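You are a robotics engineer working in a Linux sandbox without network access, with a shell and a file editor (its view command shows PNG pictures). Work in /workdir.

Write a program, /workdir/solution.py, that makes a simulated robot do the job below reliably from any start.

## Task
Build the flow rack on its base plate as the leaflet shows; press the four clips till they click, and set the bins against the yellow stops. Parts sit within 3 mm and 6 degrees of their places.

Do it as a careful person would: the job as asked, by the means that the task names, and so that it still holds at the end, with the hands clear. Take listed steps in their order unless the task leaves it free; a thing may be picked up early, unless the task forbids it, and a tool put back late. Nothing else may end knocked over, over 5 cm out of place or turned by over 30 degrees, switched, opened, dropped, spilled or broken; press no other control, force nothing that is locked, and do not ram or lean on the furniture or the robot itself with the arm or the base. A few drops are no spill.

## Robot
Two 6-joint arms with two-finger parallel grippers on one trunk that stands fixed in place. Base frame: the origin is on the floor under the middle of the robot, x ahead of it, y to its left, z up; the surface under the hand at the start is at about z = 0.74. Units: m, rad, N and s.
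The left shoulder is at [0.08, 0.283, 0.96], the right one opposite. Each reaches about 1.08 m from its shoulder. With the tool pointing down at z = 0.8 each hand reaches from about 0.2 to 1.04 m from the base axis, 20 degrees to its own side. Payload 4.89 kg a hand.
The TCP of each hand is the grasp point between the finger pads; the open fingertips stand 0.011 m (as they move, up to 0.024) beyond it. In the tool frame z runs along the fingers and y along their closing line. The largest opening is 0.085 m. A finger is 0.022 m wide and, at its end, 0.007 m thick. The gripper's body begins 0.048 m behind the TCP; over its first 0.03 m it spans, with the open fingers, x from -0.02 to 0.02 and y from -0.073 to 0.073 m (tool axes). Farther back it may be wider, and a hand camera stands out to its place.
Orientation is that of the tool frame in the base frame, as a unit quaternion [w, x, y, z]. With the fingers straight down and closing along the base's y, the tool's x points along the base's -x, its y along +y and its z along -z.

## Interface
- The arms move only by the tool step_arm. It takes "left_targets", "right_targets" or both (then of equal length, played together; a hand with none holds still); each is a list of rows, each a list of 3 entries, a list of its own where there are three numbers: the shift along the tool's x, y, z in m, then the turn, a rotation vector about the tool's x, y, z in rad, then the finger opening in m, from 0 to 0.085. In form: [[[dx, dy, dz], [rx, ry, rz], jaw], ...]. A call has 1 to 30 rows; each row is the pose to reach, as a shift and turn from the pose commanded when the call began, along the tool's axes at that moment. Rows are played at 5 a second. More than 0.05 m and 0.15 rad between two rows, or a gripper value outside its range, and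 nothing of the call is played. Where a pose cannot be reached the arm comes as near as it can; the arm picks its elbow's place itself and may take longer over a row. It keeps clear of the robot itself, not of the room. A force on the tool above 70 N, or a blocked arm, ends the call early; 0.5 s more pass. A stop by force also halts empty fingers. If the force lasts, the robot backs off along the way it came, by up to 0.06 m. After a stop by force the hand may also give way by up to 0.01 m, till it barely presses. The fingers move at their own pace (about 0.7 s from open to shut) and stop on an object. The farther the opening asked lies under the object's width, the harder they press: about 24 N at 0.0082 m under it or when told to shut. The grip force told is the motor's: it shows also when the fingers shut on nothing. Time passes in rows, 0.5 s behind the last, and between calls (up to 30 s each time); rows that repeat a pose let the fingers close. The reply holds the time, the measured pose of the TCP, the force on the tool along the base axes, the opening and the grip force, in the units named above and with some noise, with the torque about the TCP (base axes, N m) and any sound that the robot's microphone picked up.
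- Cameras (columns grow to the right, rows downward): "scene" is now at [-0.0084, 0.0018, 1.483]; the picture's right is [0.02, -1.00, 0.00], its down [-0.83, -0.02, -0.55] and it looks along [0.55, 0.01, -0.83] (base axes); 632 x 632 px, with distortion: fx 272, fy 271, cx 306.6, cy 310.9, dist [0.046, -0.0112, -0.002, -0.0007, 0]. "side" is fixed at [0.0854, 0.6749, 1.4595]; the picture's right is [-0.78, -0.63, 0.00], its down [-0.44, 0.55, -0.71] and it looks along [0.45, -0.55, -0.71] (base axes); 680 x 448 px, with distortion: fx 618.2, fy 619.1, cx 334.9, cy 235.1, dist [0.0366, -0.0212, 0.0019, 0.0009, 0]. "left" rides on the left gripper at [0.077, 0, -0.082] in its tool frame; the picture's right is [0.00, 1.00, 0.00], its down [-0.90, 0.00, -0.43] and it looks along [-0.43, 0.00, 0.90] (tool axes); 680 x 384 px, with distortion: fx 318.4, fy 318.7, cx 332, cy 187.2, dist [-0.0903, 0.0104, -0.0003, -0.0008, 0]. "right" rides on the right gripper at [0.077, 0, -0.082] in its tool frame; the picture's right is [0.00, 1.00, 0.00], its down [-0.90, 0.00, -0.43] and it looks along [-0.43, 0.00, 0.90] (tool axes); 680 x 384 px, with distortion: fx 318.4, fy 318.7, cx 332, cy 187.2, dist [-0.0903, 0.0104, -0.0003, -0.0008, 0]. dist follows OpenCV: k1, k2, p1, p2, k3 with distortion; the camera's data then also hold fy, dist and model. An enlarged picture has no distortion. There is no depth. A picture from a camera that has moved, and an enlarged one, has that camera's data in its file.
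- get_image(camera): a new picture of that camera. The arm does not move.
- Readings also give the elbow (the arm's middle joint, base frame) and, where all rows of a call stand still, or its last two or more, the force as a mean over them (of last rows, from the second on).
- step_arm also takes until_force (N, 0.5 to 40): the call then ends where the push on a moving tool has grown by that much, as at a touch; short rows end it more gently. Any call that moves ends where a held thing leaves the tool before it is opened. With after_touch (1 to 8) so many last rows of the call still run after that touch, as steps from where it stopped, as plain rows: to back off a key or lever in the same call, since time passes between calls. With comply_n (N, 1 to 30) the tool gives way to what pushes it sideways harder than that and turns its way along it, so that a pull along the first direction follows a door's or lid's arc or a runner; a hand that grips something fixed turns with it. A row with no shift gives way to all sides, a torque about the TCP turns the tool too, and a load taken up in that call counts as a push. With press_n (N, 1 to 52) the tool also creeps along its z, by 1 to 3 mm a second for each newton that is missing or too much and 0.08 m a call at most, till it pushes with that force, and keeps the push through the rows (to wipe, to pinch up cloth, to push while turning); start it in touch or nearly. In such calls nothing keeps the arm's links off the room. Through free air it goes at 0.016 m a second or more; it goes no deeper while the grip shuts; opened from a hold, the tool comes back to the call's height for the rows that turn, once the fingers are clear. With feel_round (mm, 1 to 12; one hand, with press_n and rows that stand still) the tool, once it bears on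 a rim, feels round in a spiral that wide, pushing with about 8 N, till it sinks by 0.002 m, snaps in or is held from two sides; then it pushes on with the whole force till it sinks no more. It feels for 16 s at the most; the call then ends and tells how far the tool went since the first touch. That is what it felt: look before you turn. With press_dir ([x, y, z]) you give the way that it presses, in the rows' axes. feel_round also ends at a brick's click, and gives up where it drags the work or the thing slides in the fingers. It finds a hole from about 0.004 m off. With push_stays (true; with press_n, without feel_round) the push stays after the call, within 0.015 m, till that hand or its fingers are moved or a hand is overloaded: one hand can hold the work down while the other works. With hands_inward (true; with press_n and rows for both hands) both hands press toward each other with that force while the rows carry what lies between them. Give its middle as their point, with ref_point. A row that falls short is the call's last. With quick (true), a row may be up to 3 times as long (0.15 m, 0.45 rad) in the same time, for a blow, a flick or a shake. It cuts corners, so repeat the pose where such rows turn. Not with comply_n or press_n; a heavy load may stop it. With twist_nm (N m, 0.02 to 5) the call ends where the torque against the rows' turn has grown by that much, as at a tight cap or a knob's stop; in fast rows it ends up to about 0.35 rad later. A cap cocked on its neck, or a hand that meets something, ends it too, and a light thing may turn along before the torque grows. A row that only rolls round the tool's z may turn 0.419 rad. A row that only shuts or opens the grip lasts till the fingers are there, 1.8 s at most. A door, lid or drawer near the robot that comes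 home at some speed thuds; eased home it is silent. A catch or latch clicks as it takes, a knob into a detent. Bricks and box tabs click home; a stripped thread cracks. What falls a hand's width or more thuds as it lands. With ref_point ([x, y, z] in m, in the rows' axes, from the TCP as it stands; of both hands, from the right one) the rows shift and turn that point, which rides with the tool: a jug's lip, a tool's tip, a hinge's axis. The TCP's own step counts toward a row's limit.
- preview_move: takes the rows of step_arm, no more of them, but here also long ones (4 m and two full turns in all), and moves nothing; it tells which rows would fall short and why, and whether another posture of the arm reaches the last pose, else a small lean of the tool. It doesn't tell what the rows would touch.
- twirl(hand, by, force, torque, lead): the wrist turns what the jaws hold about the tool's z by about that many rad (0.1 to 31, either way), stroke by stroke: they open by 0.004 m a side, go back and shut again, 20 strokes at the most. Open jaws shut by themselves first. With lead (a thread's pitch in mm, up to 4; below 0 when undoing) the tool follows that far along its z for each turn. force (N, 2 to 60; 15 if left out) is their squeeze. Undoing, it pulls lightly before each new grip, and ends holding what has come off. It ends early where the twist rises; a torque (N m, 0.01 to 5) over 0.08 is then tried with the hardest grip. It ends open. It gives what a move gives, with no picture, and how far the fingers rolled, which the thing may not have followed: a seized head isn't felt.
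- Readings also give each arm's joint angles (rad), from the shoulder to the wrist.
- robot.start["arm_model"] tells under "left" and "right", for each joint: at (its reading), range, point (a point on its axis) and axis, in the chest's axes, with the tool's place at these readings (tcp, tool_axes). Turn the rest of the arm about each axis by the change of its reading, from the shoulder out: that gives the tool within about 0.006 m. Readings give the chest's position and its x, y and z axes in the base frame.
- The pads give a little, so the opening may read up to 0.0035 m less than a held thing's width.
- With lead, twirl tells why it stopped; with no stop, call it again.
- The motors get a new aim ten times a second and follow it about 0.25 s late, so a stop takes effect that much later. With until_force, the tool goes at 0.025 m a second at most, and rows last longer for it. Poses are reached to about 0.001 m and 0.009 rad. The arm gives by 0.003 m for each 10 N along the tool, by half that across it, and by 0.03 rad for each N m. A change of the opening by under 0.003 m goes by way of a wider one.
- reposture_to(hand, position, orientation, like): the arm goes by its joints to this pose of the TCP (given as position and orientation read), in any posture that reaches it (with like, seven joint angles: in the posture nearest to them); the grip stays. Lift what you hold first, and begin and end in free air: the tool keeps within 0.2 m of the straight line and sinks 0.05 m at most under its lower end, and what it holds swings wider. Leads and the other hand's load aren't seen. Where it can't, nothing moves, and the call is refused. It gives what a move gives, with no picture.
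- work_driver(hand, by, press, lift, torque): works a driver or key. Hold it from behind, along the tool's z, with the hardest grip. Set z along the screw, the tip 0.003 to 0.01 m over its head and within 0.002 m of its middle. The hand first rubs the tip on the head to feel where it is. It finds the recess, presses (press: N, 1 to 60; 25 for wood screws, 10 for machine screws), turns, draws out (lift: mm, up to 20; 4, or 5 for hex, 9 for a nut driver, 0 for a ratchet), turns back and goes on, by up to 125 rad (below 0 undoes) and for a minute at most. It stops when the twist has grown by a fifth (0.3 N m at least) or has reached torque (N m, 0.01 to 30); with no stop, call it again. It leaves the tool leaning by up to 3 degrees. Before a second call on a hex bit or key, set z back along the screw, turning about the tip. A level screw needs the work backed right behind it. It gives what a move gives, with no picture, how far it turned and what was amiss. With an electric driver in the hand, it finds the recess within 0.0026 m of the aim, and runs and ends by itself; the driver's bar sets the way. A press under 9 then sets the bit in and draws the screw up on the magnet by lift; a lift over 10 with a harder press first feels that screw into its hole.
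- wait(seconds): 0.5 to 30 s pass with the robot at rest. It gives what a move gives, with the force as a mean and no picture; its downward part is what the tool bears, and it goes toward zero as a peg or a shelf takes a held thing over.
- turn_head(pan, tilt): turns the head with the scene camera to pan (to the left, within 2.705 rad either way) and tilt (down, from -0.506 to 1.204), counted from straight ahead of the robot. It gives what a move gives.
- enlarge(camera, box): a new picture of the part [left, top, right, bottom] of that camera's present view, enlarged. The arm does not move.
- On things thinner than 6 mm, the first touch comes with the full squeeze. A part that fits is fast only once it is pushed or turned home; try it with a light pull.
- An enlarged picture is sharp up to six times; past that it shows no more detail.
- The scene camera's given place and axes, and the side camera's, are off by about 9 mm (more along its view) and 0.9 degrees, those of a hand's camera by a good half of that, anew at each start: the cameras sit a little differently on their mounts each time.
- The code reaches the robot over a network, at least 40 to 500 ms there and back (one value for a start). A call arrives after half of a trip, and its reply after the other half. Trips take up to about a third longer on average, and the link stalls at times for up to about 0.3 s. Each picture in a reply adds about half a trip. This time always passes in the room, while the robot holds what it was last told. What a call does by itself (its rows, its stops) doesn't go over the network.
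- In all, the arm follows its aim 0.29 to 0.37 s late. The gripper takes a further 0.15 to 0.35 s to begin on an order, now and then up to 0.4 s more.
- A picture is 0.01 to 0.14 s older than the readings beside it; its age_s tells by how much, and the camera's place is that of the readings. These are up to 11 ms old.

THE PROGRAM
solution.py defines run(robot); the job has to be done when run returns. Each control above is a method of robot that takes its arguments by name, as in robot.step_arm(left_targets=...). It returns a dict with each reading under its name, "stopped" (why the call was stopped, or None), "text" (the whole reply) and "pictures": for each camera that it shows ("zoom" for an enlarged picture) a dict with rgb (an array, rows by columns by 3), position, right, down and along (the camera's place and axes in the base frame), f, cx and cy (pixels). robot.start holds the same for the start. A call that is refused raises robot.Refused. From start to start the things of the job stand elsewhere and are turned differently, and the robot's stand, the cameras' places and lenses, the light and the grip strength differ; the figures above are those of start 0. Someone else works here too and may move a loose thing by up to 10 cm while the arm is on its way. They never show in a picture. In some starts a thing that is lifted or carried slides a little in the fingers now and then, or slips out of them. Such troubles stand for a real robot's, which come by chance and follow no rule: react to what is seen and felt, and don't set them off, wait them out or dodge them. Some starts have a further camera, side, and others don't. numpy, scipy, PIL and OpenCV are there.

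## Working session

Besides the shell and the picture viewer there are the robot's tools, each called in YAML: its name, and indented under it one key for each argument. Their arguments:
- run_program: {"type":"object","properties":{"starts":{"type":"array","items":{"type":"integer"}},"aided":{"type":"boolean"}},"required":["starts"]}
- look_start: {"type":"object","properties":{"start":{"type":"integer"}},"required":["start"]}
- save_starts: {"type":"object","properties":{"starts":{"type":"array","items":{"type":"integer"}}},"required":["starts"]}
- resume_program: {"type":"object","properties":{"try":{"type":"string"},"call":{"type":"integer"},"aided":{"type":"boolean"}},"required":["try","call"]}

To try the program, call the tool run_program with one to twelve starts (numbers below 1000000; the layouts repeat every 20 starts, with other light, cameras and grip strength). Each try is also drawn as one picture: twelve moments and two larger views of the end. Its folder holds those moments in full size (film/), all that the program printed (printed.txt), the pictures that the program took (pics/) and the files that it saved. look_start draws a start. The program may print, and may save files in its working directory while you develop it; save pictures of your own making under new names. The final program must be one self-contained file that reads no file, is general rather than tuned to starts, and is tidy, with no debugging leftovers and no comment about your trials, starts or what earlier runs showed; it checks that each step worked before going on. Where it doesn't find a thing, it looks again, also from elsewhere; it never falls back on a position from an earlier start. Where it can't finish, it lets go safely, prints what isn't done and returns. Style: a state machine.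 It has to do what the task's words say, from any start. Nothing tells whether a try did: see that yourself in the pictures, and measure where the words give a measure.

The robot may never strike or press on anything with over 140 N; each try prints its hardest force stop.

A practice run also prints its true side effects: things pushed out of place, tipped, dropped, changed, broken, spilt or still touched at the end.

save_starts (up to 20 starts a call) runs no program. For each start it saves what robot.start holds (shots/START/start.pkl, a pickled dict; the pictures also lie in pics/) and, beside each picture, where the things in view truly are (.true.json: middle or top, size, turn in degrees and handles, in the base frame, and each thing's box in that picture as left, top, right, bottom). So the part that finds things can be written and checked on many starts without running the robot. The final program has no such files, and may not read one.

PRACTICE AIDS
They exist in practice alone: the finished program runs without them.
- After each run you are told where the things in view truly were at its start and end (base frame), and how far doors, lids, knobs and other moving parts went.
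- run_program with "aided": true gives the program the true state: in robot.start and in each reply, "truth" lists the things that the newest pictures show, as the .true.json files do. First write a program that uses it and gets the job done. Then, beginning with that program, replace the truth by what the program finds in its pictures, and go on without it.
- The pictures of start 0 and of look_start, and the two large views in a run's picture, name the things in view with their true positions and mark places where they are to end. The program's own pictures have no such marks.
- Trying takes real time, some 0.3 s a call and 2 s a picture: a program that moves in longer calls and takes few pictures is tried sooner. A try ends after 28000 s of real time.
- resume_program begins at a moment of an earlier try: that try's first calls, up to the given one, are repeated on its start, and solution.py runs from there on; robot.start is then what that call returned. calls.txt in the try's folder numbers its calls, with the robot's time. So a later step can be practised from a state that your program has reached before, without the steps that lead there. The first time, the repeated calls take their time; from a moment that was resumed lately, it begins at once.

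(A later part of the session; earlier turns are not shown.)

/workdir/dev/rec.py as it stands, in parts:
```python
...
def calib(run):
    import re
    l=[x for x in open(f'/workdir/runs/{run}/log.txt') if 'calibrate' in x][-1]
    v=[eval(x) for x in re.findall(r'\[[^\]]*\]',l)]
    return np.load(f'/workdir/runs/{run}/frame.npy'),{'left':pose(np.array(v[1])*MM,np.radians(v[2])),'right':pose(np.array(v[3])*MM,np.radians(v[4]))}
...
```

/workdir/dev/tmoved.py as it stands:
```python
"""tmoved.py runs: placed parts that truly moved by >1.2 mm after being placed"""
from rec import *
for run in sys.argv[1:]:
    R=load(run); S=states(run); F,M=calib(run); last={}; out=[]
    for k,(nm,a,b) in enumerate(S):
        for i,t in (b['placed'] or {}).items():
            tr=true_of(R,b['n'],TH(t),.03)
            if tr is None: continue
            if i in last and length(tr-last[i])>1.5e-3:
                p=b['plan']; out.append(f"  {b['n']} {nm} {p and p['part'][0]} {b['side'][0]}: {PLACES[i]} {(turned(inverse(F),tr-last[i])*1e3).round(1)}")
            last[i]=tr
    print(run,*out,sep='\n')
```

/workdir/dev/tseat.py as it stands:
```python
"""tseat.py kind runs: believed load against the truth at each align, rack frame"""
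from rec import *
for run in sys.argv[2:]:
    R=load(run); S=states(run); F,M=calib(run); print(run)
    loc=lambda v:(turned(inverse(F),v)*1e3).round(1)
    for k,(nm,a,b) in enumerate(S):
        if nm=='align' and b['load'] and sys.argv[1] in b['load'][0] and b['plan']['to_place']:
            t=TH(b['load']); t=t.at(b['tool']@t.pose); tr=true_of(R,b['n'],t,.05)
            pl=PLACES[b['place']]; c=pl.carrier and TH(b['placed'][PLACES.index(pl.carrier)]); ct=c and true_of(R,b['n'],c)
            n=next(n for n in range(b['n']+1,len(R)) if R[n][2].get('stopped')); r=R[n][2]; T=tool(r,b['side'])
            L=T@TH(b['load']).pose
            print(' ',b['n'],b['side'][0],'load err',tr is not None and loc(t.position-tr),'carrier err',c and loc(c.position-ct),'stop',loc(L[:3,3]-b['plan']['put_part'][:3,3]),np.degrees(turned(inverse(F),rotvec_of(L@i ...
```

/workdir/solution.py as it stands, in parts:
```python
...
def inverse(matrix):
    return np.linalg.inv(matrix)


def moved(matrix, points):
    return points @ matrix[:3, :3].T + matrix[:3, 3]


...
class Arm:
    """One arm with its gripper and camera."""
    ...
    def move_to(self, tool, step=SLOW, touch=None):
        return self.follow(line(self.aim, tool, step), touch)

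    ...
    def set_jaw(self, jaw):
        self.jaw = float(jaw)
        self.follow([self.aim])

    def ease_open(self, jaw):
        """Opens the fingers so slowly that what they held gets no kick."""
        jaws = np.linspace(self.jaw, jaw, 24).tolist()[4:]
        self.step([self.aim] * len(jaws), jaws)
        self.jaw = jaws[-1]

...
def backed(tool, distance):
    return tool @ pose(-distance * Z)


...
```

```bash
cd /workdir/dev; export OMP_NUM_THREADS=1; python3 tseat.py post 018_start41 018_start52 2>&1 | cut -c1-170; python3 tmoved.py 018_start43 018_start51 018_start54 018_start53 018_start55 018_start52 018_start48 018_start41
```

```text
018_start41
  69 l load err [-0.2  0.4 -0.2] carrier err None stop [-0.   0.1  0.2] [ 0.   0.2 -0.1] F [ 1. -0.  1.] release
  89 r load err [-0.1 -0.4  3. ] carrier err None stop [0.4 0.  3.4] [-0.1  0.1 -0. ] F [ 1. -0.  2.] align
  94 r load err [ 0.1 -0.3  3.2] carrier err None stop [0.3 0.1 3.3] [ 0.1 -0.1 -0. ] F [ 1. -0.  1.] align
  99 r load err [-0.4  0.   3.5] carrier err None stop [ 0.9 -0.3  3.8] [-0.3  0.2  0. ] F [0. 0. 0.] align
  104 r load err [ 0.3 -0.2  3.9] carrier err None stop [ 0.1 -0.3  3.2] [ 0.  -0.2  0. ] F [1. 1. 1.] align
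  109 r load err [0.2 0.4 3.6] carrier err None stop [0.  0.1 3.3] [-0.4 -0.3 -0.2] F [ 3. -3.  1.] align
  114 r load err [-0.6 -0.2  3.1] carrier err None stop [ 0.3 -0.2  3.3] [ 0.3  0.3 -0.2] F [0. 0. 1.] recover
  145 r load err [-0.5 -0.   0.5] carrier err None stop [ 0.2 -0.1  0.1] [-0.1  0.   0.3] F [ 1. -1.  1.] release
  161 r load err [-0.7  0.1 -0.6] carrier err None stop [-0.3  0.1 -0.1] [ 0.2  0.  -0.1] F [-1.  1.  0.] release
  177 r load err [-0.4  0.1  0.1] carrier err None stop [-0.3  0.   0.3] [ 0.  -0.2 -0.1] F [-1.  0.  1.] release
018_start52
  63 r load err [-0.1 -0.4 -1.6] carrier err None stop [0.6 0.1 0. ] [-0.  0. -0.] F [0. 0. 0.] release
  79 r load err [-0.1 -0.4 -0.6] carrier err None stop [0.5 0.3 0.4] [-0.  -0.2 -0.3] F [-1. -0.  1.] release
  95 r load err [ 0.3  0.2 -2. ] carrier err None stop [ 0.6  0.2 -0.5] [-0.1  0.1  0.1] F [1. 0. 1.] release
  128 r load err [-0.7  1.5  2.3] carrier err None stop [0.9 0.8 3.4] [ 0.3 -0.4 -0.1] F [1. 4. 1.] align
  133 r load err [-0.7  0.6  2.1] carrier err None stop [-0.2  0.4  3. ] [ 0.1  0.3 -0.1] F [-1.  1.  2.] release
018_start43
  315 release track r: track (left) [0.  4.2 0. ]
  358 seat red bin r: track (left) [-0.  -2.8  0. ]
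018_start51
  352 release track l: track (left) [-0.   4.2  0. ]
  404 seat red bin l: track (left) [ 0.  -2.8  0. ]
018_start54
  330 release track r: track (left) [-0.7  5.   0. ]
  383 seat red bin r: track (left) [-1.4 -2.8  0. ]
018_start53
  333 release track r: track (left) [-0.   4.2  0. ]
  366 seat red bin r: track (left) [-1.4 -2.8  0. ]
018_start55
  399 seat track r: clip (back left) [ 2.1 -0.7  0. ]
  401 release track r: clip (back left) [-2.1  0.7  0. ]
  417 release track r: track (left) [-0.7  4.9  0. ]
  449 seat red bin r: track (left) [ 0.  -2.8  0. ]
018_start52
  296 seat clip r: saddle (front right) [ 0. -2.  0.]
  329 release track r: track (left) [-0.  3.  0.]
  389 seat red bin r: track (left) [-2. -2.  0.]
018_start48
  510 release track l: track (left) [0.  2.8 0. ]
  546 seat red bin r: track (left) [-0.  -2.8  0. ]
018_start41
  425 release track r: track (left) [-0.7  3.5  0. ]
  441 seat yellow bin r: track (right) [-2.1  0.7  0. ]
  459 seat red bin r: track (left) [-0.7 -2.1  0. ]
```

```bash
cd /workdir/dev; export OMP_NUM_THREADS=1; python3 tmoved.py 015_start25 015_start28 015_start32 015_start33 015_start36 015_start37 015_start38; python3 rec.py 018_start53 305 340 | cut -c1-170
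```

```text
015_start25
  318 release track r: track (left) [0. 2. 0.]
  351 seat red bin r: track (left) [-1. -2.  0.]
015_start28
  145 seat saddle l: cream post (back left) [-0.  -1.4  1. ]
  518 release track l: track (left) [0.  2.8 0. ]
  554 seat red bin r: track (left) [-0.7 -2.1  0. ]
  728 verify sign r: sign (front slot) [-2.1 -0.7  0. ]
015_start32
015_start33
  412 release track r: track (left) [-0.7  3.5  0. ]
015_start36
  347 release track r: track (left) [-0.   2.8  0. ]
  384 seat red bin r: track (left) [-0.7 -2.1  0. ]
015_start37
015_start38
305 enlarge {'camera': 'right', 'box': [202, 0, 476, 352]}
306 t837 r 3 rows [ 0.1 -0.3  0. ] j68  -> [528.1 171.6 870.6] F [ 0.6 -0.3  0.5] w68.3  
307 t843 r 22 rows [  0.1  -0.  100. ] j68 {'until_force': 5} -> [527.6 170.4 769.9] F [0.4 0.4 0.4] w68.3  
308 t845 r 3 rows [0. 0. 0.] j44  -> [527.7 170.5 770.4] F [-0.2  0.8  0. ] w56.0  
309 preview_move every row is in reach
310 t851 r 20 rows [   8.2  -93.2 -169.5] j44  -> [601.1 113.  941. ] F [ 0.3 -0.1 -1.1] w56.0  
311 t856 r 19 rows [-105.1  -25.8   20.6] j44  -> [677.3  38.  919.2] F [ 0.   0.  -0.4] w56.0  
312 enlarge {'camera': 'right', 'box': [165, 0, 491, 384]}
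313 t859 r 7 rows [-3.7  0.4 19.7] j44 {'until_force': 5} -> [677.5  36.5 899. ] F [-0.5  0.4 -1.3] w56.0  
314 t863 r 23 rows [ 0.  -0.  41.1] j44 {'until_force': 6} -> [681.3  38.9 876.6] F [-1.2 -0.4  0.9] w56.0 stopped in row 15 (right hand): the force on the tool changed b
315 t869 r 20 rows [-0.  0.  0.] j68  -> [681.2  38.8 876.5] F [0.9 0.3 0.6] w68.0  
316 t872 r 9 rows [  -0.    0. -100.] j68  -> [668.2  25.8 974.6] F [0.2 0.  0.4] w68.0  
317 enlarge {'camera': 'right', 'box': [245, 7, 412, 332]}
318 preview_move every row is in reach
319 preview_move every row is in reach
320 preview_move every row is in reach
321 t879 r 18 rows [ 11.6 150.4  55.5] j85  -> [790.  -65.8 922.2] F [0.3 0.4 0.1] w85.4  
322 t884 r 18 rows [-128.6  -61.5   51.3] j85  -> [ 885.  -171.3  870.2] F [ 0.1 -0.1 -0.7] w85.4  
323 enlarge {'camera': 'right', 'box': [188, 0, 483, 354]}
324 t886 r 3 rows [-0.4 -0.5 -0.1] j68  -> [ 885.8 -170.1  870.8] F [ 0.3  1.1 -0.1] w68.0  
325 t892 r 23 rows [  0.1  -0.1 100. ] j68 {'until_force': 5} -> [ 884.6 -169.6  769.9] F [-0.2  0.4 -0.5] w68.0  
326 t894 r 3 rows [-0.  0.  0.] j44  -> [ 884.7 -169.6  770.4] F [-1.1 -0.7  3.1] w55.8  
327 preview_move every row is in reach
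328 t900 r 21 rows [ -70.6  211.6 -141.6] j44  -> [705.2 -39.7 912.8] F [-0.3  0.5 -1.2] w55.8  
329 enlarge {'camera': 'right', 'box': [155, 0, 500, 384]}
330 t904 r 7 rows [ 3.9  0.1 19.7] j44 {'until_force': 5} -> [704.2 -39.5 891.8] F [-0.6 -0.3 -0.6] w55.8  
331 t908 r 23 rows [ 0.   0.  40.5] j44 {'until_force': 6} -> [708.3 -36.1 870.4] F [-0.7 -0.3  1.6] w55.8 stopped in row 16 (right hand): the force on the tool changed b
332 t913 r 20 rows [0. 0. 0.] j60  -> [707.5 -36.3 869.9] F [-0.1 -0.3 -0.1] w59.9  
333 t916 r 9 rows [  -0.    0. -100.] j60  -> [694.7 -50.8 966.5] F [-0.5 -0.3 -0.1] w59.9  
334 enlarge {'camera': 'right', 'box': [244, 2, 419, 322]}
335 preview_move every row is in reach
336 preview_move every row is in reach
337 preview_move every row is in reach
338 t923 r 18 rows [ 128.4 -193.1   69.4] j85  -> [ 749.6 -266.2  876.3] F [ 0.3  0.3 -0.1] w84.8  
339 enlarge {'camera': 'right', 'box': [221, 43, 451, 265]}
340 t926 r 3 rows [-0.7 -0.1  0.3] j60  -> [ 749.6 -267.   876.4] F [ 0.1 -0.2  0.5] w60.2  
```

```bash
cd /workdir; cat src/g_planner.py; sed -n 1,105p src/b_models.py
```

```text
# ---------------------------------------------------------------------------------------- planning

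STANDOFF = 0.1
HOVER = 0.02 * Z
BERTH = 0.02
BENCH_BACK = 0.33
FINGER_GAPS = np.array([6, 3.5, 1.9]) * MM  # Fingers told to open by less go by way of a wider opening.
LEAST_GAP = 1.0 * MM
PROBED = np.array([15, 30, 50, 75, 100]) * MM
RISES = np.arange(20, 150, 20) * MM


def first_of(options):
    return next(filter(None, options), None)


def backed(tool, distance):
    return tool @ pose(-distance * Z)


def visit(tool, way_in):
    """The poses that the hand passes as it comes down to a tool pose by the way in, and backs out."""
    shifts = [way_in[0] + 2 * HOVER, way_in[0] + HOVER, *way_in, -5 * MM * Z]
    return [shifted(tool, shift) for shift in shifts] + [backed(tool, distance) for distance in PROBED]


@dataclass
class Target:
    """Where to leave a part: any of the poses, each with a cost, by way of shifts in the base frame."""
    poses: np.ndarray
    costs: np.ndarray = 0.0
    way_in: tuple = (0.015 * Z,)
    push: float = 3
    place: Place = None


@dataclass
class Stance:
    """The part's pose and the hand's pose and opening where the part is taken or left."""
    part_pose: np.ndarray
    tool: np.ndarray
    jaw: float
    way_in: tuple
    gap: float
    cost: float

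    @property
    def hands(self):
        """The hand at the stance and on its way there."""
        return [gripper(backed(self.tool, distance), self.jaw) for distance in (0, *PROBED)]


@dataclass
class Plan:
    arm: Arm
    part: Thing
    hold: Hold
    pick: Stance
    put: Stance
    target: Target

    @property
    def stops(self):
        """The tool poses that the arm has to reach, each with its way in."""
        return (self.pick.tool, self.pick.way_in or [0 * Z]), (self.put.tool, self.target.way_in)


@dataclass
class Shove:
    """A stroke of the shut fingers, from one tool pose to another, that pushes a part to a goal."""
    arm: Arm
    part: Thing
    start: np.ndarray
    end: np.ndarray
    goal: Thing

    @property
    def stops(self):
        return (self.start, [0 * Z]), (self.end, [0 * Z])


@lru_cache(maxsize=None)
def can_close(kind, hold):
    """Whether the fingers can close to the hold's width without meeting other bits of the part."""
    return gripper(hold.pose, hold.width + 2 * MM).clearance([Thing(kind.shape, UPRIGHT)], MM) > 0.5 * MM


def leeway(part, things):
    """A test of whether a shift leaves the part out of the things, or no deeper in them than it is."""
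    limits = [(thing, part.clearance([thing], 0.5 * MM) - 0.5 * MM) for thing in things if thing is not part]

    def allows(shift):
        there = part.at(shifted(part.pose, shift))
        return all(there.clearance([thing], 0) >= least for thing, least in limits)

    return allows


def way_out(part, things):
    """The shifts that free a part so that it can go straight up, the last first; None if none do."""
    def is_open(way):
        top, lift = way or (0 * Z, 0 * Z)
        return all(map(allows, [*np.linspace(lift, top, 6), *(top + np.outer(RISES, Z))]))

    allows = leeway(part, things)
    sideways = [(lift * Z + turned(turn(Z, heading), distance * X), lift * Z)
                for distance in (0.01, 0.03, 0.06, 0.09) for lift in (0.03, 0.008) for heading in FULL_CIRCLE[::2]]
    return next(filter(is_open, [(), *sideways]), None)


def overreach(hand, part, axes):
    """How far the hand must go back along the x of the axes to stand wholly behind the part."""
    fingers, body = (moved(inverse(axes) @ thing.pose, thing.shape.probes) for thing in (hand, part))
    x, y, _ = fingers[fingers[:, 2] < part.top + 3 * MM].T
    return x.max() - body[(body[:, 1] > y.min() - 3 * MM) & (body[:, 1] < y.max() + 3 * MM), 0].min()


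class Planner:
    """Chooses arms, holds and routes that keep clear of everything on the bench."""

    def __init__(self, bench, arms):
        self.bench = bench
        self.arms = arms
        self.failures = Counter()
        self.refusals = {arm: [] for arm in arms}

    def strain(self, arm, tools):
        """The arm's strain at tool poses; infinite near those that the robot has refused."""
        cost = np.maximum(arm.strain(tools), arm.strain(shifted(tools, STANDOFF * Z)))
        cost += 2 * np.maximum(-tools[..., 2, 0], 0)
        for refused in self.refusals[arm]:
            offsets = length(np.swapaxes(tools - refused, -1, -2))
            cost = np.where((offsets < (0.8, 0.8, 0.15, 0.02)).all(-1), np.inf, cost)
        return cost

    def has_elbow_room(self, arm, tool, things=()):
        """Whether the wrist's links keep off the table, the things and whatever is behind the bench."""
        x, _, z = moved(inverse(self.bench.frame), np.array(arm.posture(tool)[3])).T
        return x.max() < BENCH_BACK and z.min() > 0.08 and arm.wrist_clear(tool, things)

    def stance(self, arm, part, hold, others, way_in=()):
        """The best stance for a hold on the part among the others, or None where the hand has no room."""
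        tool = part.pose @ hold.pose
        top = way_in[0] if len(way_in) else 0
        loaded = [shifted(tool, shift) for shift in [0 * Z, *way_in, *(top + np.outer(PROBED, Z))]]
        if (gripper(tool, hold.width).bottom < self.bench.level or not self.has_elbow_room(arm, tool, others)
                or any(gripper(p, hold.width).clearance(others, MM) < 0.5 * MM for p in loaded)):
            return None
        best, empty = None, [shifted(tool, 4 * MM * Z)] + [backed(tool, distance) for distance in PROBED]
        least = LEAST_GAP
        for finger_gap in FINGER_GAPS:
            jaw, gap = min(hold.width + 2 * finger_gap, OPEN), finger_gap
            for probed in empty:
                if gap > least:
                    gap = gripper(probed, jaw).clearance(others, gap)
            if gap > least and gripper(tool, jaw).clearance(others, MM) > 0.5 * MM:
                best, least = Stance(part.pose, tool, jaw, way_in, gap, FINGER_GAPS[0] / gap - 1), gap
        return best

    def best_stance(self, arm, part, hold, poses, costs, others, way_in=()):
        """Of the stances for the part at each of the poses, the cheapest."""
        best = None
        for index in np.argsort(costs)[:24]:
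            if costs[index] >= (best.cost if best else np.inf):
                break
            stance = self.stance(arm, part.at(poses[index]), hold, others, way_in)
            if stance:
                stance.cost += costs[index]
                best = stance if best is None or stance.cost < best.cost else best
        return best

    def plan(self, parts, target, things):
        """The cheapest way to bring one of the parts to the target, clear of the things, or None."""
        options, ways_out = [], {part: way_out(part, things) for part in parts}
        for arm, part in itertools.product(self.arms, [part for part in parts if ways_out[part] is not None]):
            poses = part.pose @ part.kind.likenesses
            tools = np.array([hold.pose for hold in part.kind.holds])[:, None]
            picks = self.strain(arm, poses @ tools)
            puts = self.strain(arm, target.poses @ tools) + target.costs
            for hold, pick_costs, put_costs in zip(part.kind.holds, picks, puts):
                base = hold.cost + 0.6 * self.failures[hold] ** 2 + arm.resting
                if hold.cost < MAKESHIFT or not target.place:
                    options.append((base + pick_costs.min() + put_costs.min(initial=np.inf), base,
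                                    arm, part, hold, poses, pick_costs, put_costs))
        best, least = None, np.inf
        for bound, base, arm, part, hold, poses, pick_costs, put_costs in sorted(options, key=lambda o: o[0]):
            if bound >= least:
                break
            others = [thing for thing in things if thing is not part]
            pick = (can_close(part.kind, hold)
                    and self.best_stance(arm, part, hold, poses, pick_costs, others, ways_out[part]))
            put = pick and self.best_stance(arm, part, hold, target.poses, put_costs, others, target.way_in)
            if put and base + pick.cost + put.cost < least:
                best, least = Plan(arm, part, hold, pick, put, target), base + pick.cost + put.cost
        return best

    def place_target(self, place):
        wanted = self.bench.wanted(place).pose
        poses = wanted @ place.kind.likenesses
        return Target(poses, np.zeros(len(poses)), turned(wanted, place.way_in), place.push, place)

    def spare_target(self, part, rest, keep_off):
        """Roomy spots on the bare table where the part could lie in the given way."""
        bench, others, spots = self.bench, [*self.bench.things(without=part), *keep_off], []
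        for (x, y), heading in itertools.product(grid(SPARE_AREA, 0.04), np.arange(0, 360, 45) * DEG):
            there = part.at(bench.frame @ pose((x, y, 0), heading * Z) @ rest).standing_on(bench.level)
            if bench.within(SPARE_AREA, there.corners):
                room, (way, angle) = there.clearance(others, 0.05), deviation(part, there.pose)
                if room > 6 * MM and (way > 0.04 or angle > 30 * DEG):
                    spots.append((0.1 / room + 3 * way + 3 * np.hypot(x, y), there.pose))
        spots += [(0, bench.frame @ cradle) for cradle in part.kind.cradles
                  if part.at(bench.frame @ cradle).clearance([*bench.loose, *keep_off], 0.01) > 3 * MM]
        spots = sorted(spots, key=lambda spot: spot[0])[:150]
        poses = np.array([there @ twin for _, there in spots for twin in part.kind.twins]).reshape(-1, 4, 4)
        return Target(poses, np.repeat([cost for cost, _ in spots], len(part.kind.twins)))

    def set_aside(self, part, keep_off=()):
        """A plan that leaves the part on the bare table in the best of its rests that can be had, or None.

        Short of upright, it prefers a spot from which the part can be taken on to a better rest.
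        """
        onward, others = self.bench.gaps(part.kind), self.bench.things(without=part)
        for rest in part.kind.rests if self.ease(part) else ():
            targets = [self.spare_target(part, rest, keep_off)]
            if way_back := self.plan(onward, targets[0], others):
                onward.append(part.at(way_back.put.part_pose))
                targets.insert(rest is UPRIGHT, Target(onward[-1].pose @ part.kind.likenesses))
            if plan := first_of(self.plan([part], target, others) for target in targets):
                return plan
        return None

    def lift(self, part, things):
        """A plan that merely lifts the part from among the things, or None."""
        return self.plan([part], Target(shifted(part.pose, 0.2 * Z) @ part.kind.likenesses), things)

    def ease(self, part, besides=()):
        """How well the part could be taken if more things stood there, from 0 (not at all) to 4."""
        plan = self.lift(part, [*self.bench.things(), *besides])
        return 1 + 2 * (plan.hold.cost < MAKESHIFT) + (plan.pick.gap > 3 * MM) if plan else 0

    def in_the_way(self, target):
        """The loose parts that lie where a place's part goes in, or that it would shut in."""
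        wanted = self.bench.wanted(target.place)
        passing = [wanted.at(shifted(wanted.pose, shift))
                   for shift in (0 * Z, *target.way_in, target.way_in[0] + 0.03 * Z)]
        return [part for part in self.bench.loose
                if part.clearance(passing, 3 * MM) < 2 * MM
                or (part.clearance([self.bench.plate], 0.02) < 0.01 and self.ease(part, [wanted]) < self.ease(part))]

    def shoves(self, part, way, distances):
        """The shoves along a direction, by as many of the distances as the hand has room for."""
        def has_room(tool, things):
            return gripper(tool, SHUT).clearance(things, MM) > gap and self.has_elbow_room(arm, tool, things)

        others, ahead, best = self.bench.things(without=part), turn(Z, np.arctan2(way[1], way[0])), []
        leans, height = np.arange(-60, 61, 20) * DEG, part.top - part.bottom
        tools = np.array([shifted(ahead @ pose(rotvec=(x, y, 0)) @ turn(Z, roll) @ DOWNWARD, part.position)
                          for x, y, roll in itertools.product(leans[1:-1], leans, FULL_CIRCLE[::6])])
        tools = backed(tools, fingertip(SHUT))
        options = [(cost + 200 * rise, arm, tool, rise) for arm in self.arms
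                   for cost, tool in zip(self.strain(arm, tools), tools) if np.isfinite(cost)
                   for rise in (min(0.25 * height, 4 * MM), min(0.5 * height, 13 * MM))]
        for _, arm, tool, rise in sorted(options, key=lambda option: option[0]):
            if len(best) == len(distances):
                break
            hand, gap = gripper(tool, SHUT).standing_on(max(part.bottom, self.bench.level) + rise), min(rise, MM) / 2
            start = shifted(hand.pose, -(overreach(hand, part, ahead) + 4 * MM) * way)
            ends = [shifted(start, (distance + 5 * MM) * way) for distance in distances]
            if (has_room(start, others) and has_room(ends[len(best)], others)
                    and np.isfinite(self.strain(arm, np.array([start, *ends]))).all()
                    and all(has_room(backed(start, back), [*others, part]) for back in PROBED)):
                ends = itertools.takewhile(lambda end: has_room(end, others), ends)
                found = [Shove(arm, part, start, end, part.at(shifted(part.pose, distance * way)))
                         for end, distance in zip(ends, distances)]
                best = max(best, found, key=len)
        return best

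    def shove(self, part):
        """A shove that takes a hemmed-in part to where it can be lifted or at least has more room, or None."""
        def room(shove):
            return sum(part.at(shifted(shove.goal.pose, rise * Z)).clearance(others, 0.04) for rise in RISES[::2])

        bench, others, shoves = self.bench, self.bench.things(without=part), []
        if part.clearance(bench.fixtures(), 0) < -3 * MM:
            return None
        allows = leeway(part.at(shifted(part.pose, 2 * MM * Z)), others)
        for way in (turned(bench.frame @ turn(Z, heading), X) for heading in FULL_CIRCLE[::2]):
            distances = itertools.takewhile(lambda distance: allows(distance * way), np.arange(0.015, 0.12, 0.015))
            shoves += [shove for shove in self.shoves(part, way, list(distances))
                       if bench.within(SPARE_AREA, shove.goal.position)]
        shoves.sort(key=room, reverse=True)
        return first_of(shove for shove in shoves if self.ease(shove.goal)) or first_of(shoves)

    def uncover(self, part, neighbour):
        """A plan that takes the neighbour away if that gives a hand room at the part, or None."""
        plan = self.lift(part, self.bench.things(without=neighbour))
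        return plan and self.set_aside(neighbour, plan.pick.hands)

    def free(self, parts, keep_off=()):
        """A plan that takes one of the parts to a roomy spot, or else makes room round one of them."""
        def pairs(distance):
            return [(part, other) for other in sorted(self.bench.loose, key=lambda other: -other.top)
                    for part in parts if other is not part and part.clearance([other], distance) < distance]

        return (first_of(self.set_aside(part, keep_off) for part in parts)
                or first_of(self.uncover(part, other) for part, other in pairs(0.07))
                or first_of(self.shove(part) for part in parts)
                or first_of(self.set_aside(other) for _, other in pairs(0.02)))

    def next_plan(self, place):
        """A plan that fills the place, or else one that clears the way for it or frees its part."""
        bench, target, things = self.bench, self.place_target(place), self.bench.things()
        parts = [part for part in bench.loose if part.kind is place.kind]
        blocking = sorted(self.in_the_way(target), key=lambda part: -part.top)
        if len(blocking) == 1 and blocking[0] in parts and (plan := self.plan(blocking, target, things)):
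            return plan
        if plan := first_of(self.set_aside(part) for part in blocking) or self.plan(parts, target, things):
            return plan
        if plan := self.plan(parts, target, [thing for thing in things if thing not in bench.loose]):
            hands = plan.put.hands
            hindering = [part for part in bench.loose if part.clearance(hands, FINGER_GAPS[0]) < LEAST_GAP]
            return self.free(hindering, hands) or self.free(parts, hands)
        return self.free(parts)

    def is_free(self, arm, tool, load=None):
        """Whether the hand and its load, given in the tool's frame, are well above and off everything."""
        things = self.bench.things()
        floor = max([self.bench.level + 0.03] + [part.top for part in self.bench.loose]) + 0.015
        bodies = [gripper(tool, max(arm.width, arm.jaw))] + ([load.at(tool @ load.pose)] if load else [])
        return arm.wrist_clear(tool, things) and all(
            body.bottom > floor and body.clearance(things, BERTH) >= BERTH for body in bodies)

    def route(self, arm, end, load, extra_height):
        """Poses that take the hand up, across and down to end, no higher than need be."""
        step = BRISK if load else FAST
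        across = arm.swing(arm.aim, end, 0.9 * step)
        rises = np.arange(0, 0.4, 0.015)
        heights = np.array([tool[2, 3] + next((rise for rise in rises if self.is_free(
            arm, shifted(tool, rise * Z), load)), rises[-1]) for tool in across])
        heights = np.minimum(np.maximum.accumulate(heights), np.maximum.accumulate(heights[::-1])[::-1])
        heights = maximum_filter1d(heights, 3) + extra_height
        return path([arm.aim, *(shifted(tool, (z - tool[2, 3]) * Z) for tool, z in zip(across, heights)), end], step)


# ------------------------------------------------------------------------------------------ models

def mirrored(solids, axis):
    """The solids together with their mirror images along the axis."""
    return solids + [(colour, corners * (1 - 2 * axis)) for colour, corners in solids]


def centred(solids, spacing=2 * MM):
    """A part's shape, with its origin in the middle of its bounds."""
    corners = np.concatenate([corners for _, corners in solids])
    middle = (corners.min(0) + corners.max(0)) / 2
    return Shape([(colour, corners - middle) for colour, corners in solids], spacing)


def pipe_shape(colour, size, attitude=np.eye(4)):
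    end = size / 2
    cap = [("black", lathed([(14, end - 4), (14, end - 2), (12, end)]))]
    solids = [(colour, lathed([(13.9, 4 - end), (13.9, end - 4)]))] + mirrored(cap, Z)
    return centred([(paint, turned(attitude, corners)) for paint, corners in solids])


def saddle_shape():
    wall = prism([(14.3, 21), (17.8, 21), (17.8, 42.8), (16.9, 44), (14.3, 38.6)], 13)
    shoulder = prism([(17, 20.7), (21.3, 26), (21.3, 30), (17, 30)], 13)
    cup = lathed([(18, 0), (18, 24)])
    return centred([("black", cup)] + mirrored([("black", wall), ("black", shoulder)], X))


def clip_shape():
    leg = prism([(21.3, 0), (21.3, 19), (19.1, 18), (19.1, 3), (20.6, 0)], 12)
    slant = prism([(21.3, 19), (14.8, 25), (14, 22.8), (19.1, 18)], 12)
    bridge = prism([(14.8, 25), (14, 22.8), (-14, 22.8), (-14.8, 25)], 12)
    return centred([("steel", bridge)] + mirrored([("steel", leg), ("steel", slant)], X))


def track_shape():
    fins = [("mirror", box((x, x + 4), (-20, 20), (0, 19))) for x in (-85.8, -50.6, 47.9, 80.5)]
    floor = ("grey", box((-95, 95), (-28, 28), (19, 22)))
    wall = np.concatenate([box((-95, 95), (25, 28), (22, 31)), box((-95, 95), (27, 28), (34,))])
    stop = ("yellow", box((-95, -91), (-25, 25), (22, 38)))
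    return centred([floor, stop] + fins + mirrored([("grey", wall)], Y), 3 * MM)


def bin_shape(colour):
    side = prism([(-40, 0), (40, 0), (40, 42), (-22, 42), (-40, 24)], 1.25) + 22.75 * MM * Y
    floor = box((-40, 40), (-24, 24), (0, 3))
    front = box((-40, -37.5), (-24, 24), (0, 24))
    back = box((37.5, 40), (-24, 24), (0, 42))
    return centred([(colour, c) for c in (floor, front, back)] + mirrored([(colour, side)], Y))


def plate_shape():
    sockets = [("black", lathed([(18.45, 8), (18.45, 33)]) + np.array([x, y, 0]) * MM)
               for x in (-65, 65) for y in (-85, 85)]
    slot = ("black", box((-113.9, -98.2), (-41.9, 41.9), (8, 21)))
    plate = ("grey", box((-117.8, 89.8), (-109.8, 109.8), (0, 8)))
    return Shape([plate, slot] + sockets, 4 * MM)


def stand_shapes():
    """The rails' cradles beside the plate and the sign's holder before it, in the rack's frame."""
    blocks = [("grey", np.concatenate([box(ends, (8, 19), (0, 6)), box(ends, (15.5, 19), (16,))]))
              for ends in ((-88, -76), (56, 68))]
    cradle = [("grey", box((-88, 68), (-19, 19), (0, 3)))] + mirrored(blocks, Y)
    holder = (mirrored([("grey", box((2, 9), (-42, 42), (0, 17)))], X)
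              + mirrored([("grey", box((-2, 2), (36, 42), (0, 17)))], Y))
    return [Shape([(colour, corners + shift) for colour, corners in solids], 4 * MM)
            for solids, shift in ((cradle, 0.16 * Y), (cradle, -0.16 * Y), (holder, -0.24 * X))]


def fingertip(jaw):
    """How far the fingertips stand beyond the TCP at this opening."""
    return np.sqrt(0.0575 ** 2 - (jaw / 2 - 0.0057) ** 2) - 0.033


@lru_cache(maxsize=None)
def gripper_shape(jaw_mm):
    """The gripper with its camera and wrist, in the tool's frame."""
    pad, tip = jaw_mm / 2, fingertip(jaw_mm * MM) / MM
    swing = np.arctan2(tip + 33, pad - 5.7) - np.arctan2(44, 37) - 0.13
    elbow_y, elbow_z = 30.6 + 31.8 * np.cos(swing), -83.5 + 31.8 * np.sin(swing)
    knuckle_y, knuckle_z = 25 + 1.02 * pad, tip - 47 - 0.1 * pad
    root = box((-14, 14), (pad + 1, pad + 14), (tip - 38, tip - 50))
    knuckle = box((-10, 10), (knuckle_y - 6, knuckle_y + 6), (knuckle_z - 5, knuckle_z + 5))
    elbow = box((-10, 10), (elbow_y - 6, elbow_y + 7), (elbow_z - 10, elbow_z + 5))
    finger = [box((-11, 11), (pad, pad + 7), (tip, tip - 38)),
              np.concatenate([box((-7.5, 7.5), (pad + 7, pad + 11), (tip - 6,)),
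                              box((-7.5, 7.5), (pad + 7, pad + 13.3), (tip - 11, tip - 38))]),
              np.concatenate([root, knuckle]),
              np.concatenate([knuckle, elbow]),
              np.concatenate([root, box((-20, 20), (7, 20), (-84, -70)),
                              box((-20, 20), (0.7 * pad + 3, 0.7 * pad + 16), (tip - 60,))])]
    body = [np.concatenate([box((-15, 15), (-20, 20), (-48,)), box((-15, 15), (-42, 42), (-75, -97))]),
            lathed([(38, -96), (40, -200)], 12),
            box((-55, -30), (-16, 16), (-80, -120))]
    camera = [prism([(61, -92), (85, -80), (97, -104), (74, -115)], 16),
              prism([(35, -112), (65, -99), (70, -109), (35, -123)], 8)]
    hand = mirrored([("black", c) for c in finger], Y) + [("black", c) for c in body]
    return Shape(hand, 3 * MM), Shape(hand + [("black", c) for c in camera], 3 * MM)


def gripper(tool_pose, jaw, with_camera=True):
    return Thing(gripper_shape(round(2 * jaw / MM) / 2)[with_camera], tool_pose)
```

```bash
cd /workdir/dev; cat mkexp.py; echo ----; cat exp_body.py; echo ----; sed -n 1,12p ../runs/018_start53/calls.txt | cut -c1-150; grep -n "t *= *908\|908\." ../runs/018_start53/calls.txt | head -3 | cut -c1-150; sed -n 329,335p ../runs/018_start53/calls.txt | cut -c1-150
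```

```text
from rec import *
run=sys.argv[1]; S=states(run); F,M=calib(run)
a=[s for s in S if s[0]=='release' and s[1]['place']==18 and s[1]['plan']['to_place']][0][1]
src=''.join(open(f).read() for f in sorted(glob.glob('/workdir/src/[a-g]_*.py')))
src+=f"\nF=np.array({F.tolist()})\nPUT=np.array({a['plan']['put'].tolist()})\nSIDE='{a['side']}'\n"+open('exp_body.py').read()
open('/workdir/solution.py','w').write(src); print(a['n'])
----
def run(robot):
    arm=Arm(robot,SIDE); arm.jaw=.058; rng=np.random.default_rng(2); res={}
    foot=F@pose((-.106,0,.008))
    def state():
        x=[x for x in arm.reply['truth'] if 'sign' in x['name']][0]
        p=moved(inverse(foot),np.array(x['centre'])); return x['tilt']*(1 if p[0]>0 else -1),p
    lean=lambda T,d:foot@turn(Y,d*DEG)@inverse(foot)@T
    robot.get_image(camera=SIDE); arm.set_jaw(.082)
    for rep in range(12):
        for v in range(4):
            t,p=state(); off=turned(F,np.array([0,p[1],0]))
            arm.move_to(shifted(lean(PUT,t),off)); arm.set_jaw(.058)
            arm.move_to(shifted(arm.aim,.016*Z),GENTLE)
            T=shifted(lean(PUT,0),turned(F,np.append(rng.uniform(-.7,.7,2)*MM,0)))
            arm.move_to(shifted(T,.017*Z))
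            for k in range(4):
                arm.move_to(shifted(arm.aim,(T[2,3]-.018-arm.aim[2,3])*Z),CREEPING,touch=11)
                if arm.pose[2,3]-T[2,3]<.003: break
            t0=state()[0]; h=arm.pose[2,3]-T[2,3]
            if v in (0,2): arm.move_to(shifted(arm.aim,.002*Z))
            if v==3: arm.move_to(shifted(arm.aim,.0035*Z))
            if v in (1,2):
                arm.reply=robot.step_arm(**{SIDE+'_targets':[[[0,0,0],[0,0,0],j] for j in np.arange(.062,.0825,.001)]})
            arm.set_jaw(.082)
            res.setdefault(v,[]).append(f'{"p"*k}{"!"*int(h>.003)}{t0}>{state()[0]}')
    for v in res: print(v,*res[v])
----
1 4.4 s step_arm
2 8.6 s step_arm
3 15.6 s step_arm
4 15.9 s enlarge
5 24.6 s enlarge
6 25.8 s preview_move
7 31.3 s step_arm
8 36.8 s step_arm
9 37.1 s enlarge
10 38.1 s preview_move
11 42.8 s step_arm
12 43.2 s enlarge
329 900.4 s enlarge
330 903.7 s step_arm
331 907.8 s step_arm
332 913.2 s step_arm
333 916.1 s step_arm
334 916.5 s enlarge
335 917.4 s preview_move
```

```bash
cd /workdir/dev; cat > mkexp2.py <<'E'
from rec import *
run=sys.argv[1]; F,M=calib(run)
src=''.join(open(f).read() for f in sorted(glob.glob('/workdir/src/[a-g]_*.py')))
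src+=f"\nF=np.array({F.tolist()})\nSIDE='{sys.argv[2]}'\n"+open('exp_body.py').read()
open('/workdir/solution.py','w').write(src)
E
cat > exp_body.py <<'E'
def run(robot):
    arm=Arm(robot,SIDE); arm.jaw=.044
    def state(tag):
        ps=[(moved(inverse(F),np.array(x['centre']))*1e3).round(1)[:2].tolist() for x in arm.reply['truth'] if 'track' in x['name']]
        print(tag,sorted(ps,key=lambda p:p[1]),round(arm.width*1e3,1))
    robot.get_image(camera=SIDE); arm.set_jaw(.044); state('start')
    for j in (.0535,.057,.0592,.0598,.061,.062):
        arm.set_jaw(j); state(f'direct {j}')
        arm.set_jaw(.044)
    arm.ease_open(.0598); state('ease')
    arm.move_to(backed(arm.aim,.1)); state('backed')
E
OMP_NUM_THREADS=1 python3 mkexp2.py 018_start53 right
```

```text
(no output)
```

resume_program:
  try: "018_start53"
  call: 331
  aided: true

```text
start 53: the program ran to its end; ended at 944 s after 16 calls; force stops 0; side effects: none; picture: runs/019_start53/film.png
truly, at the start (base frame, m): long cream post middle [0.577, -0.081, 0.787], turned -176.0 degrees; black pipe saddle middle [0.462, -0.104, 0.762], turned -35.0 degrees; long cream post middle [0.813, -0.322, 0.787], turned 131.0 degrees; black pipe saddle middle [0.604, -0.234, 0.762], turned -130.0 degrees; short blue post middle [0.337, 0.044, 0.775], turned -103.0 degrees; black pipe saddle middle [0.408, -0.051, 0.762], turned -155.0 degrees; short blue post middle [0.692, -0.195, 0.775], turned -17.0 degrees; black pipe saddle middle [0.653, -0.309, 0.762], turned 27.0 degrees; grey pipe rail middle [0.577, 0.11, 0.76], turned 45.0 degrees; grey pipe rail middle [0.758, 0.004, 0.762], turned 104.0 degrees; white glide track middle [0.538, 0.186, 0.759], turned 147.0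 degrees; small red bin middle [0.423, 0.06, 0.761], turned 48.0 degrees; white glide track middle [0.891, -0.154, 0.759], turned -17.0 degrees; small yellow bin middle [0.753, -0.269, 0.761], turned 49.0 degrees; green sign middle [0.527, -0.165, 0.766], turned -45.0 degrees; steel pipe clip middle [0.514, -0.047, 0.753], turned -12.0 degrees
truly, at the end (base frame, m): long cream post middle [0.683, 0.11, 0.795], turned -155.0 degrees; black pipe saddle middle [0.683, 0.111, 0.845], turned -45.0 degrees; long cream post middle [0.803, -0.01, 0.795], turned 164.0 degrees; black pipe saddle middle [0.712, -0.101, 0.82], turned 135.0 degrees; short blue post middle [0.591, 0.019, 0.783], turned -117.0 degrees; black pipe saddle middle [0.803, -0.01, 0.845], turned 135.0 degrees; short blue post middle [0.712, -0.102, 0.783], turned -10.0 degrees; black pipe saddle middle [0.592, 0.019, 0.82], turned -45.0 degrees; grey pipe rail middle [0.651, -0.041, 0.836], turned 135.0 degrees; grey pipe rail middle [0.744, 0.049, 0.861], turned 135.0 degrees; white glide track middle [0.667, 0.031, 0.862], turned -46.0 degrees; small red bin middle [0.423, 0.06, 0.761], turned 48.0 degrees; white glide track middle [0.721, -0.023, 0.862], turned -45.0 degrees; small yellow bin middle [0.753, -0.269, 0.761], turned 49.0 degrees; green sign middle [0.527, -0.165, 0.766], turned -45.0 degrees; steel pipe clip middle [0.803, -0.01, 0.866], turned -45.0 degrees
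start [[-2.6, -36.1], [-2.8, 36.0]] 55.4
direct 0.0535 [[-2.6, -36.1], [-2.8, 36.0]] 56.0
direct 0.057 [[-2.6, -36.1], [-2.8, 40.3]] 57.3
direct 0.0592 [[-2.6, -36.1], [-2.8, 40.3]] 60.1
direct 0.0598 [[-2.6, -36.1], [-2.8, 40.3]] 60.0
direct 0.061 [[-2.6, -36.1], [-2.8, 40.3]] 60.8
direct 0.062 [[-2.6, -36.1], [-2.8, 40.3]] 62.1
ease [[-2.6, -36.1], [-2.8, 40.3]] 65.6
backed [[-2.6, -36.1], [-2.8, 40.3]] 59.6
```

```bash
cd /workdir/dev; sed -i 's/for j in (.0535,.057,.0592,.0598,.061,.062):/for j in (.0598,.0592,.061,.062,.064,.066):/; /ease_open/d' exp_body.py; OMP_NUM_THREADS=1 python3 mkexp2.py 018_start53 right
```

```text
(no output)
```

resume_program:
  try: "018_start53"
  call: 331
  aided: true

```text
start 53: the program ran to its end; ended at 938 s after 15 calls; force stops 0; side effects: fr track is still touched; picture: runs/020_start53/film.png
truly, at the start (base frame, m): long cream post middle [0.577, -0.081, 0.787], turned -176.0 degrees; black pipe saddle middle [0.462, -0.104, 0.762], turned -35.0 degrees; long cream post middle [0.813, -0.322, 0.787], turned 131.0 degrees; black pipe saddle middle [0.604, -0.234, 0.762], turned -130.0 degrees; short blue post middle [0.337, 0.044, 0.775], turned -103.0 degrees; black pipe saddle middle [0.408, -0.051, 0.762], turned -155.0 degrees; short blue post middle [0.692, -0.195, 0.775], turned -17.0 degrees; black pipe saddle middle [0.653, -0.309, 0.762], turned 27.0 degrees; grey pipe rail middle [0.577, 0.11, 0.76], turned 45.0 degrees; grey pipe rail middle [0.758, 0.004, 0.762], turned 104.0 degrees; white glide track middle [0.538, 0.186, 0.759], turned 147.0 degrees; small red bin middle [0.423, 0.06, 0.761], turned 48.0 degrees; white glide track middle [0.891, -0.154, 0.759],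 turned -17.0 degrees; small yellow bin middle [0.753, -0.269, 0.761], turned 49.0 degrees; green sign middle [0.527, -0.165, 0.766], turned -45.0 degrees; steel pipe clip middle [0.514, -0.047, 0.753], turned -12.0 degrees
truly, at the end (base frame, m): long cream post middle [0.683, 0.11, 0.795], turned -155.0 degrees; black pipe saddle middle [0.683, 0.111, 0.845], turned -45.0 degrees; long cream post middle [0.803, -0.01, 0.795], turned 164.0 degrees; black pipe saddle middle [0.712, -0.101, 0.82], turned 135.0 degrees; short blue post middle [0.591, 0.019, 0.783], turned -117.0 degrees; black pipe saddle middle [0.803, -0.01, 0.845], turned 135.0 degrees; short blue post middle [0.712, -0.102, 0.783], turned -10.0 degrees; black pipe saddle middle [0.592, 0.019, 0.82], turned -45.0 degrees; grey pipe rail middle [0.651, -0.041, 0.836], turned 135.0 degrees; grey pipe rail middle [0.744, 0.049, 0.861], turned 135.0 degrees; white glide track middle [0.667, 0.031, 0.862], turned -46.0 degrees; small red bin middle [0.423, 0.06, 0.761], turned 48.0 degrees; white glide track middle [0.709, -0.036, 0.959], turned -45.0 degrees; small yellow bin middle [0.753, -0.269, 0.761], turned 49.0 degrees; green sign middle [0.527, -0.165, 0.766], turned -45.0 degrees; steel pipe clip middle [0.803, -0.01, 0.866], turned -45.0 degrees
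start [[-2.6, -36.1], [-2.8, 36.0]] 55.4
direct 0.0598 [[-2.6, -36.1], [-2.8, 36.0]] 60.0
direct 0.0592 [[-2.6, -36.1], [-2.8, 36.0]] 59.9
direct 0.061 [[-2.6, -36.1], [-2.8, 40.3]] 60.8
direct 0.062 [[-2.6, -36.1], [-2.8, 40.3]] 62.1
direct 0.064 [[-2.6, -36.1], [-2.8, 40.3]] 63.9
direct 0.066 [[-2.6, -36.1], [-2.8, 40.3]] 65.9
backed [[-21.0, -37.5], [-2.8, 40.3]] 55.4
```

```bash
cd /workdir/dev; cat > exp_body.py <<'E'
def run(robot):
    arm=Arm(robot,SIDE); arm.jaw=.044
    def state(tag):
        ps=[(moved(inverse(F),np.array(x['centre']))*1e3).round(1)[1].tolist() for x in arm.reply['truth'] if 'track' in x['name']]
        print(tag,sorted(ps),round(arm.width*1e3,1),end='; ')
    robot.get_image(camera=SIDE); arm.set_jaw(.044); state('start')
    for j in (.0598,.0598,.0604,.0604,.061,.061,.062,.064,.066,.068):
        arm.set_jaw(j); state(f'\ndirect {j}')
        arm.set_jaw(j); state('')
        if j<.068: arm.set_jaw(.044); state('shut')
    arm.move_to(backed(arm.aim,.1)); state('backed')
E
OMP_NUM_THREADS=1 python3 mkexp2.py 018_start53 right
```

```text
(no output)
```

resume_program:
  try: "018_start53"
  call: 331
  aided: true

```text
start 53: the program ran to its end; ended at 970 s after 32 calls; force stops 0; side effects: none; picture: runs/021_start53/film.png
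truly, at the start (base frame, m): long cream post middle [0.577, -0.081, 0.787], turned -176.0 degrees; black pipe saddle middle [0.462, -0.104, 0.762], turned -35.0 degrees; long cream post middle [0.813, -0.322, 0.787], turned 131.0 degrees; black pipe saddle middle [0.604, -0.234, 0.762], turned -130.0 degrees; short blue post middle [0.337, 0.044, 0.775], turned -103.0 degrees; black pipe saddle middle [0.408, -0.051, 0.762], turned -155.0 degrees; short blue post middle [0.692, -0.195, 0.775], turned -17.0 degrees; black pipe saddle middle [0.653, -0.309, 0.762], turned 27.0 degrees; grey pipe rail middle [0.577, 0.11, 0.76], turned 45.0 degrees; grey pipe rail middle [0.758, 0.004, 0.762], turned 104.0 degrees; white glide track middle [0.538, 0.186, 0.759], turned 147.0 degrees; small red bin middle [0.423, 0.06, 0.761], turned 48.0 degrees; white glide track middle [0.891, -0.154, 0.759], turned -17.0 degrees; small yellow bin middle [0.753, -0.269, 0.761], turned 49.0 degrees; green sign middle [0.527, -0.165, 0.766], turned -45.0 degrees; steel pipe clip middle [0.514, -0.047, 0.753], turned -12.0 degrees
truly, at the end (base frame, m): long cream post middle [0.683, 0.11, 0.795], turned -155.0 degrees; black pipe saddle middle [0.683, 0.111, 0.845], turned -45.0 degrees; long cream post middle [0.803, -0.01, 0.795], turned 164.0 degrees; black pipe saddle middle [0.712, -0.101, 0.82], turned 135.0 degrees; short blue post middle [0.591, 0.019, 0.783], turned -117.0 degrees; black pipe saddle middle [0.803, -0.01, 0.845], turned 135.0 degrees; short blue post middle [0.712, -0.102, 0.783], turned -10.0 degrees; black pipe saddle middle [0.592, 0.019, 0.82], turned -45.0 degrees; grey pipe rail middle [0.651, -0.041, 0.836], turned 135.0 degrees; grey pipe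 rail middle [0.744, 0.049, 0.861], turned 135.0 degrees; white glide track middle [0.667, 0.031, 0.862], turned -46.0 degrees; small red bin middle [0.423, 0.06, 0.761], turned 48.0 degrees; white glide track middle [0.721, -0.023, 0.862], turned -45.0 degrees; small yellow bin middle [0.753, -0.269, 0.761], turned 49.0 degrees; green sign middle [0.527, -0.165, 0.766], turned -45.0 degrees; steel pipe clip middle [0.803, -0.01, 0.866], turned -45.0 degrees
start [-36.1, 36.0] 55.4; 
direct 0.0598 [-36.1, 36.0] 60.0;  [-36.1, 36.0] 60.0; shut [-36.1, 36.0] 55.5; 
direct 0.0598 [-36.1, 36.0] 59.8;  [-36.1, 36.0] 59.8; shut [-36.1, 36.0] 55.5; 
direct 0.0604 [-36.1, 40.3] 60.5;  [-36.1, 40.3] 60.5; shut [-36.1, 40.3] 55.5; 
direct 0.0604 [-36.1, 40.3] 60.9;  [-36.1, 40.3] 60.9; shut [-36.1, 40.3] 55.3; 
direct 0.061 [-36.1, 40.3] 60.7;  [-36.1, 40.3] 60.7; shut [-36.1, 40.3] 55.4; 
direct 0.061 [-36.1, 40.3] 60.9;  [-36.1, 40.3] 60.9; shut [-36.1, 40.3] 55.5; 
direct 0.062 [-36.1, 40.3] 61.9;  [-36.1, 40.3] 61.9; shut [-36.1, 40.3] 55.5; 
direct 0.064 [-36.1, 40.3] 64.3;  [-36.1, 40.3] 64.3; shut [-36.1, 40.3] 55.6; 
direct 0.066 [-36.1, 40.3] 66.0;  [-36.1, 40.3] 66.0; shut [-36.1, 40.3] 55.6; 
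direct 0.068 [-36.1, 40.3] 68.0;  [-36.1, 40.3] 68.0; backed [-36.1, 40.3] 68.0;
```

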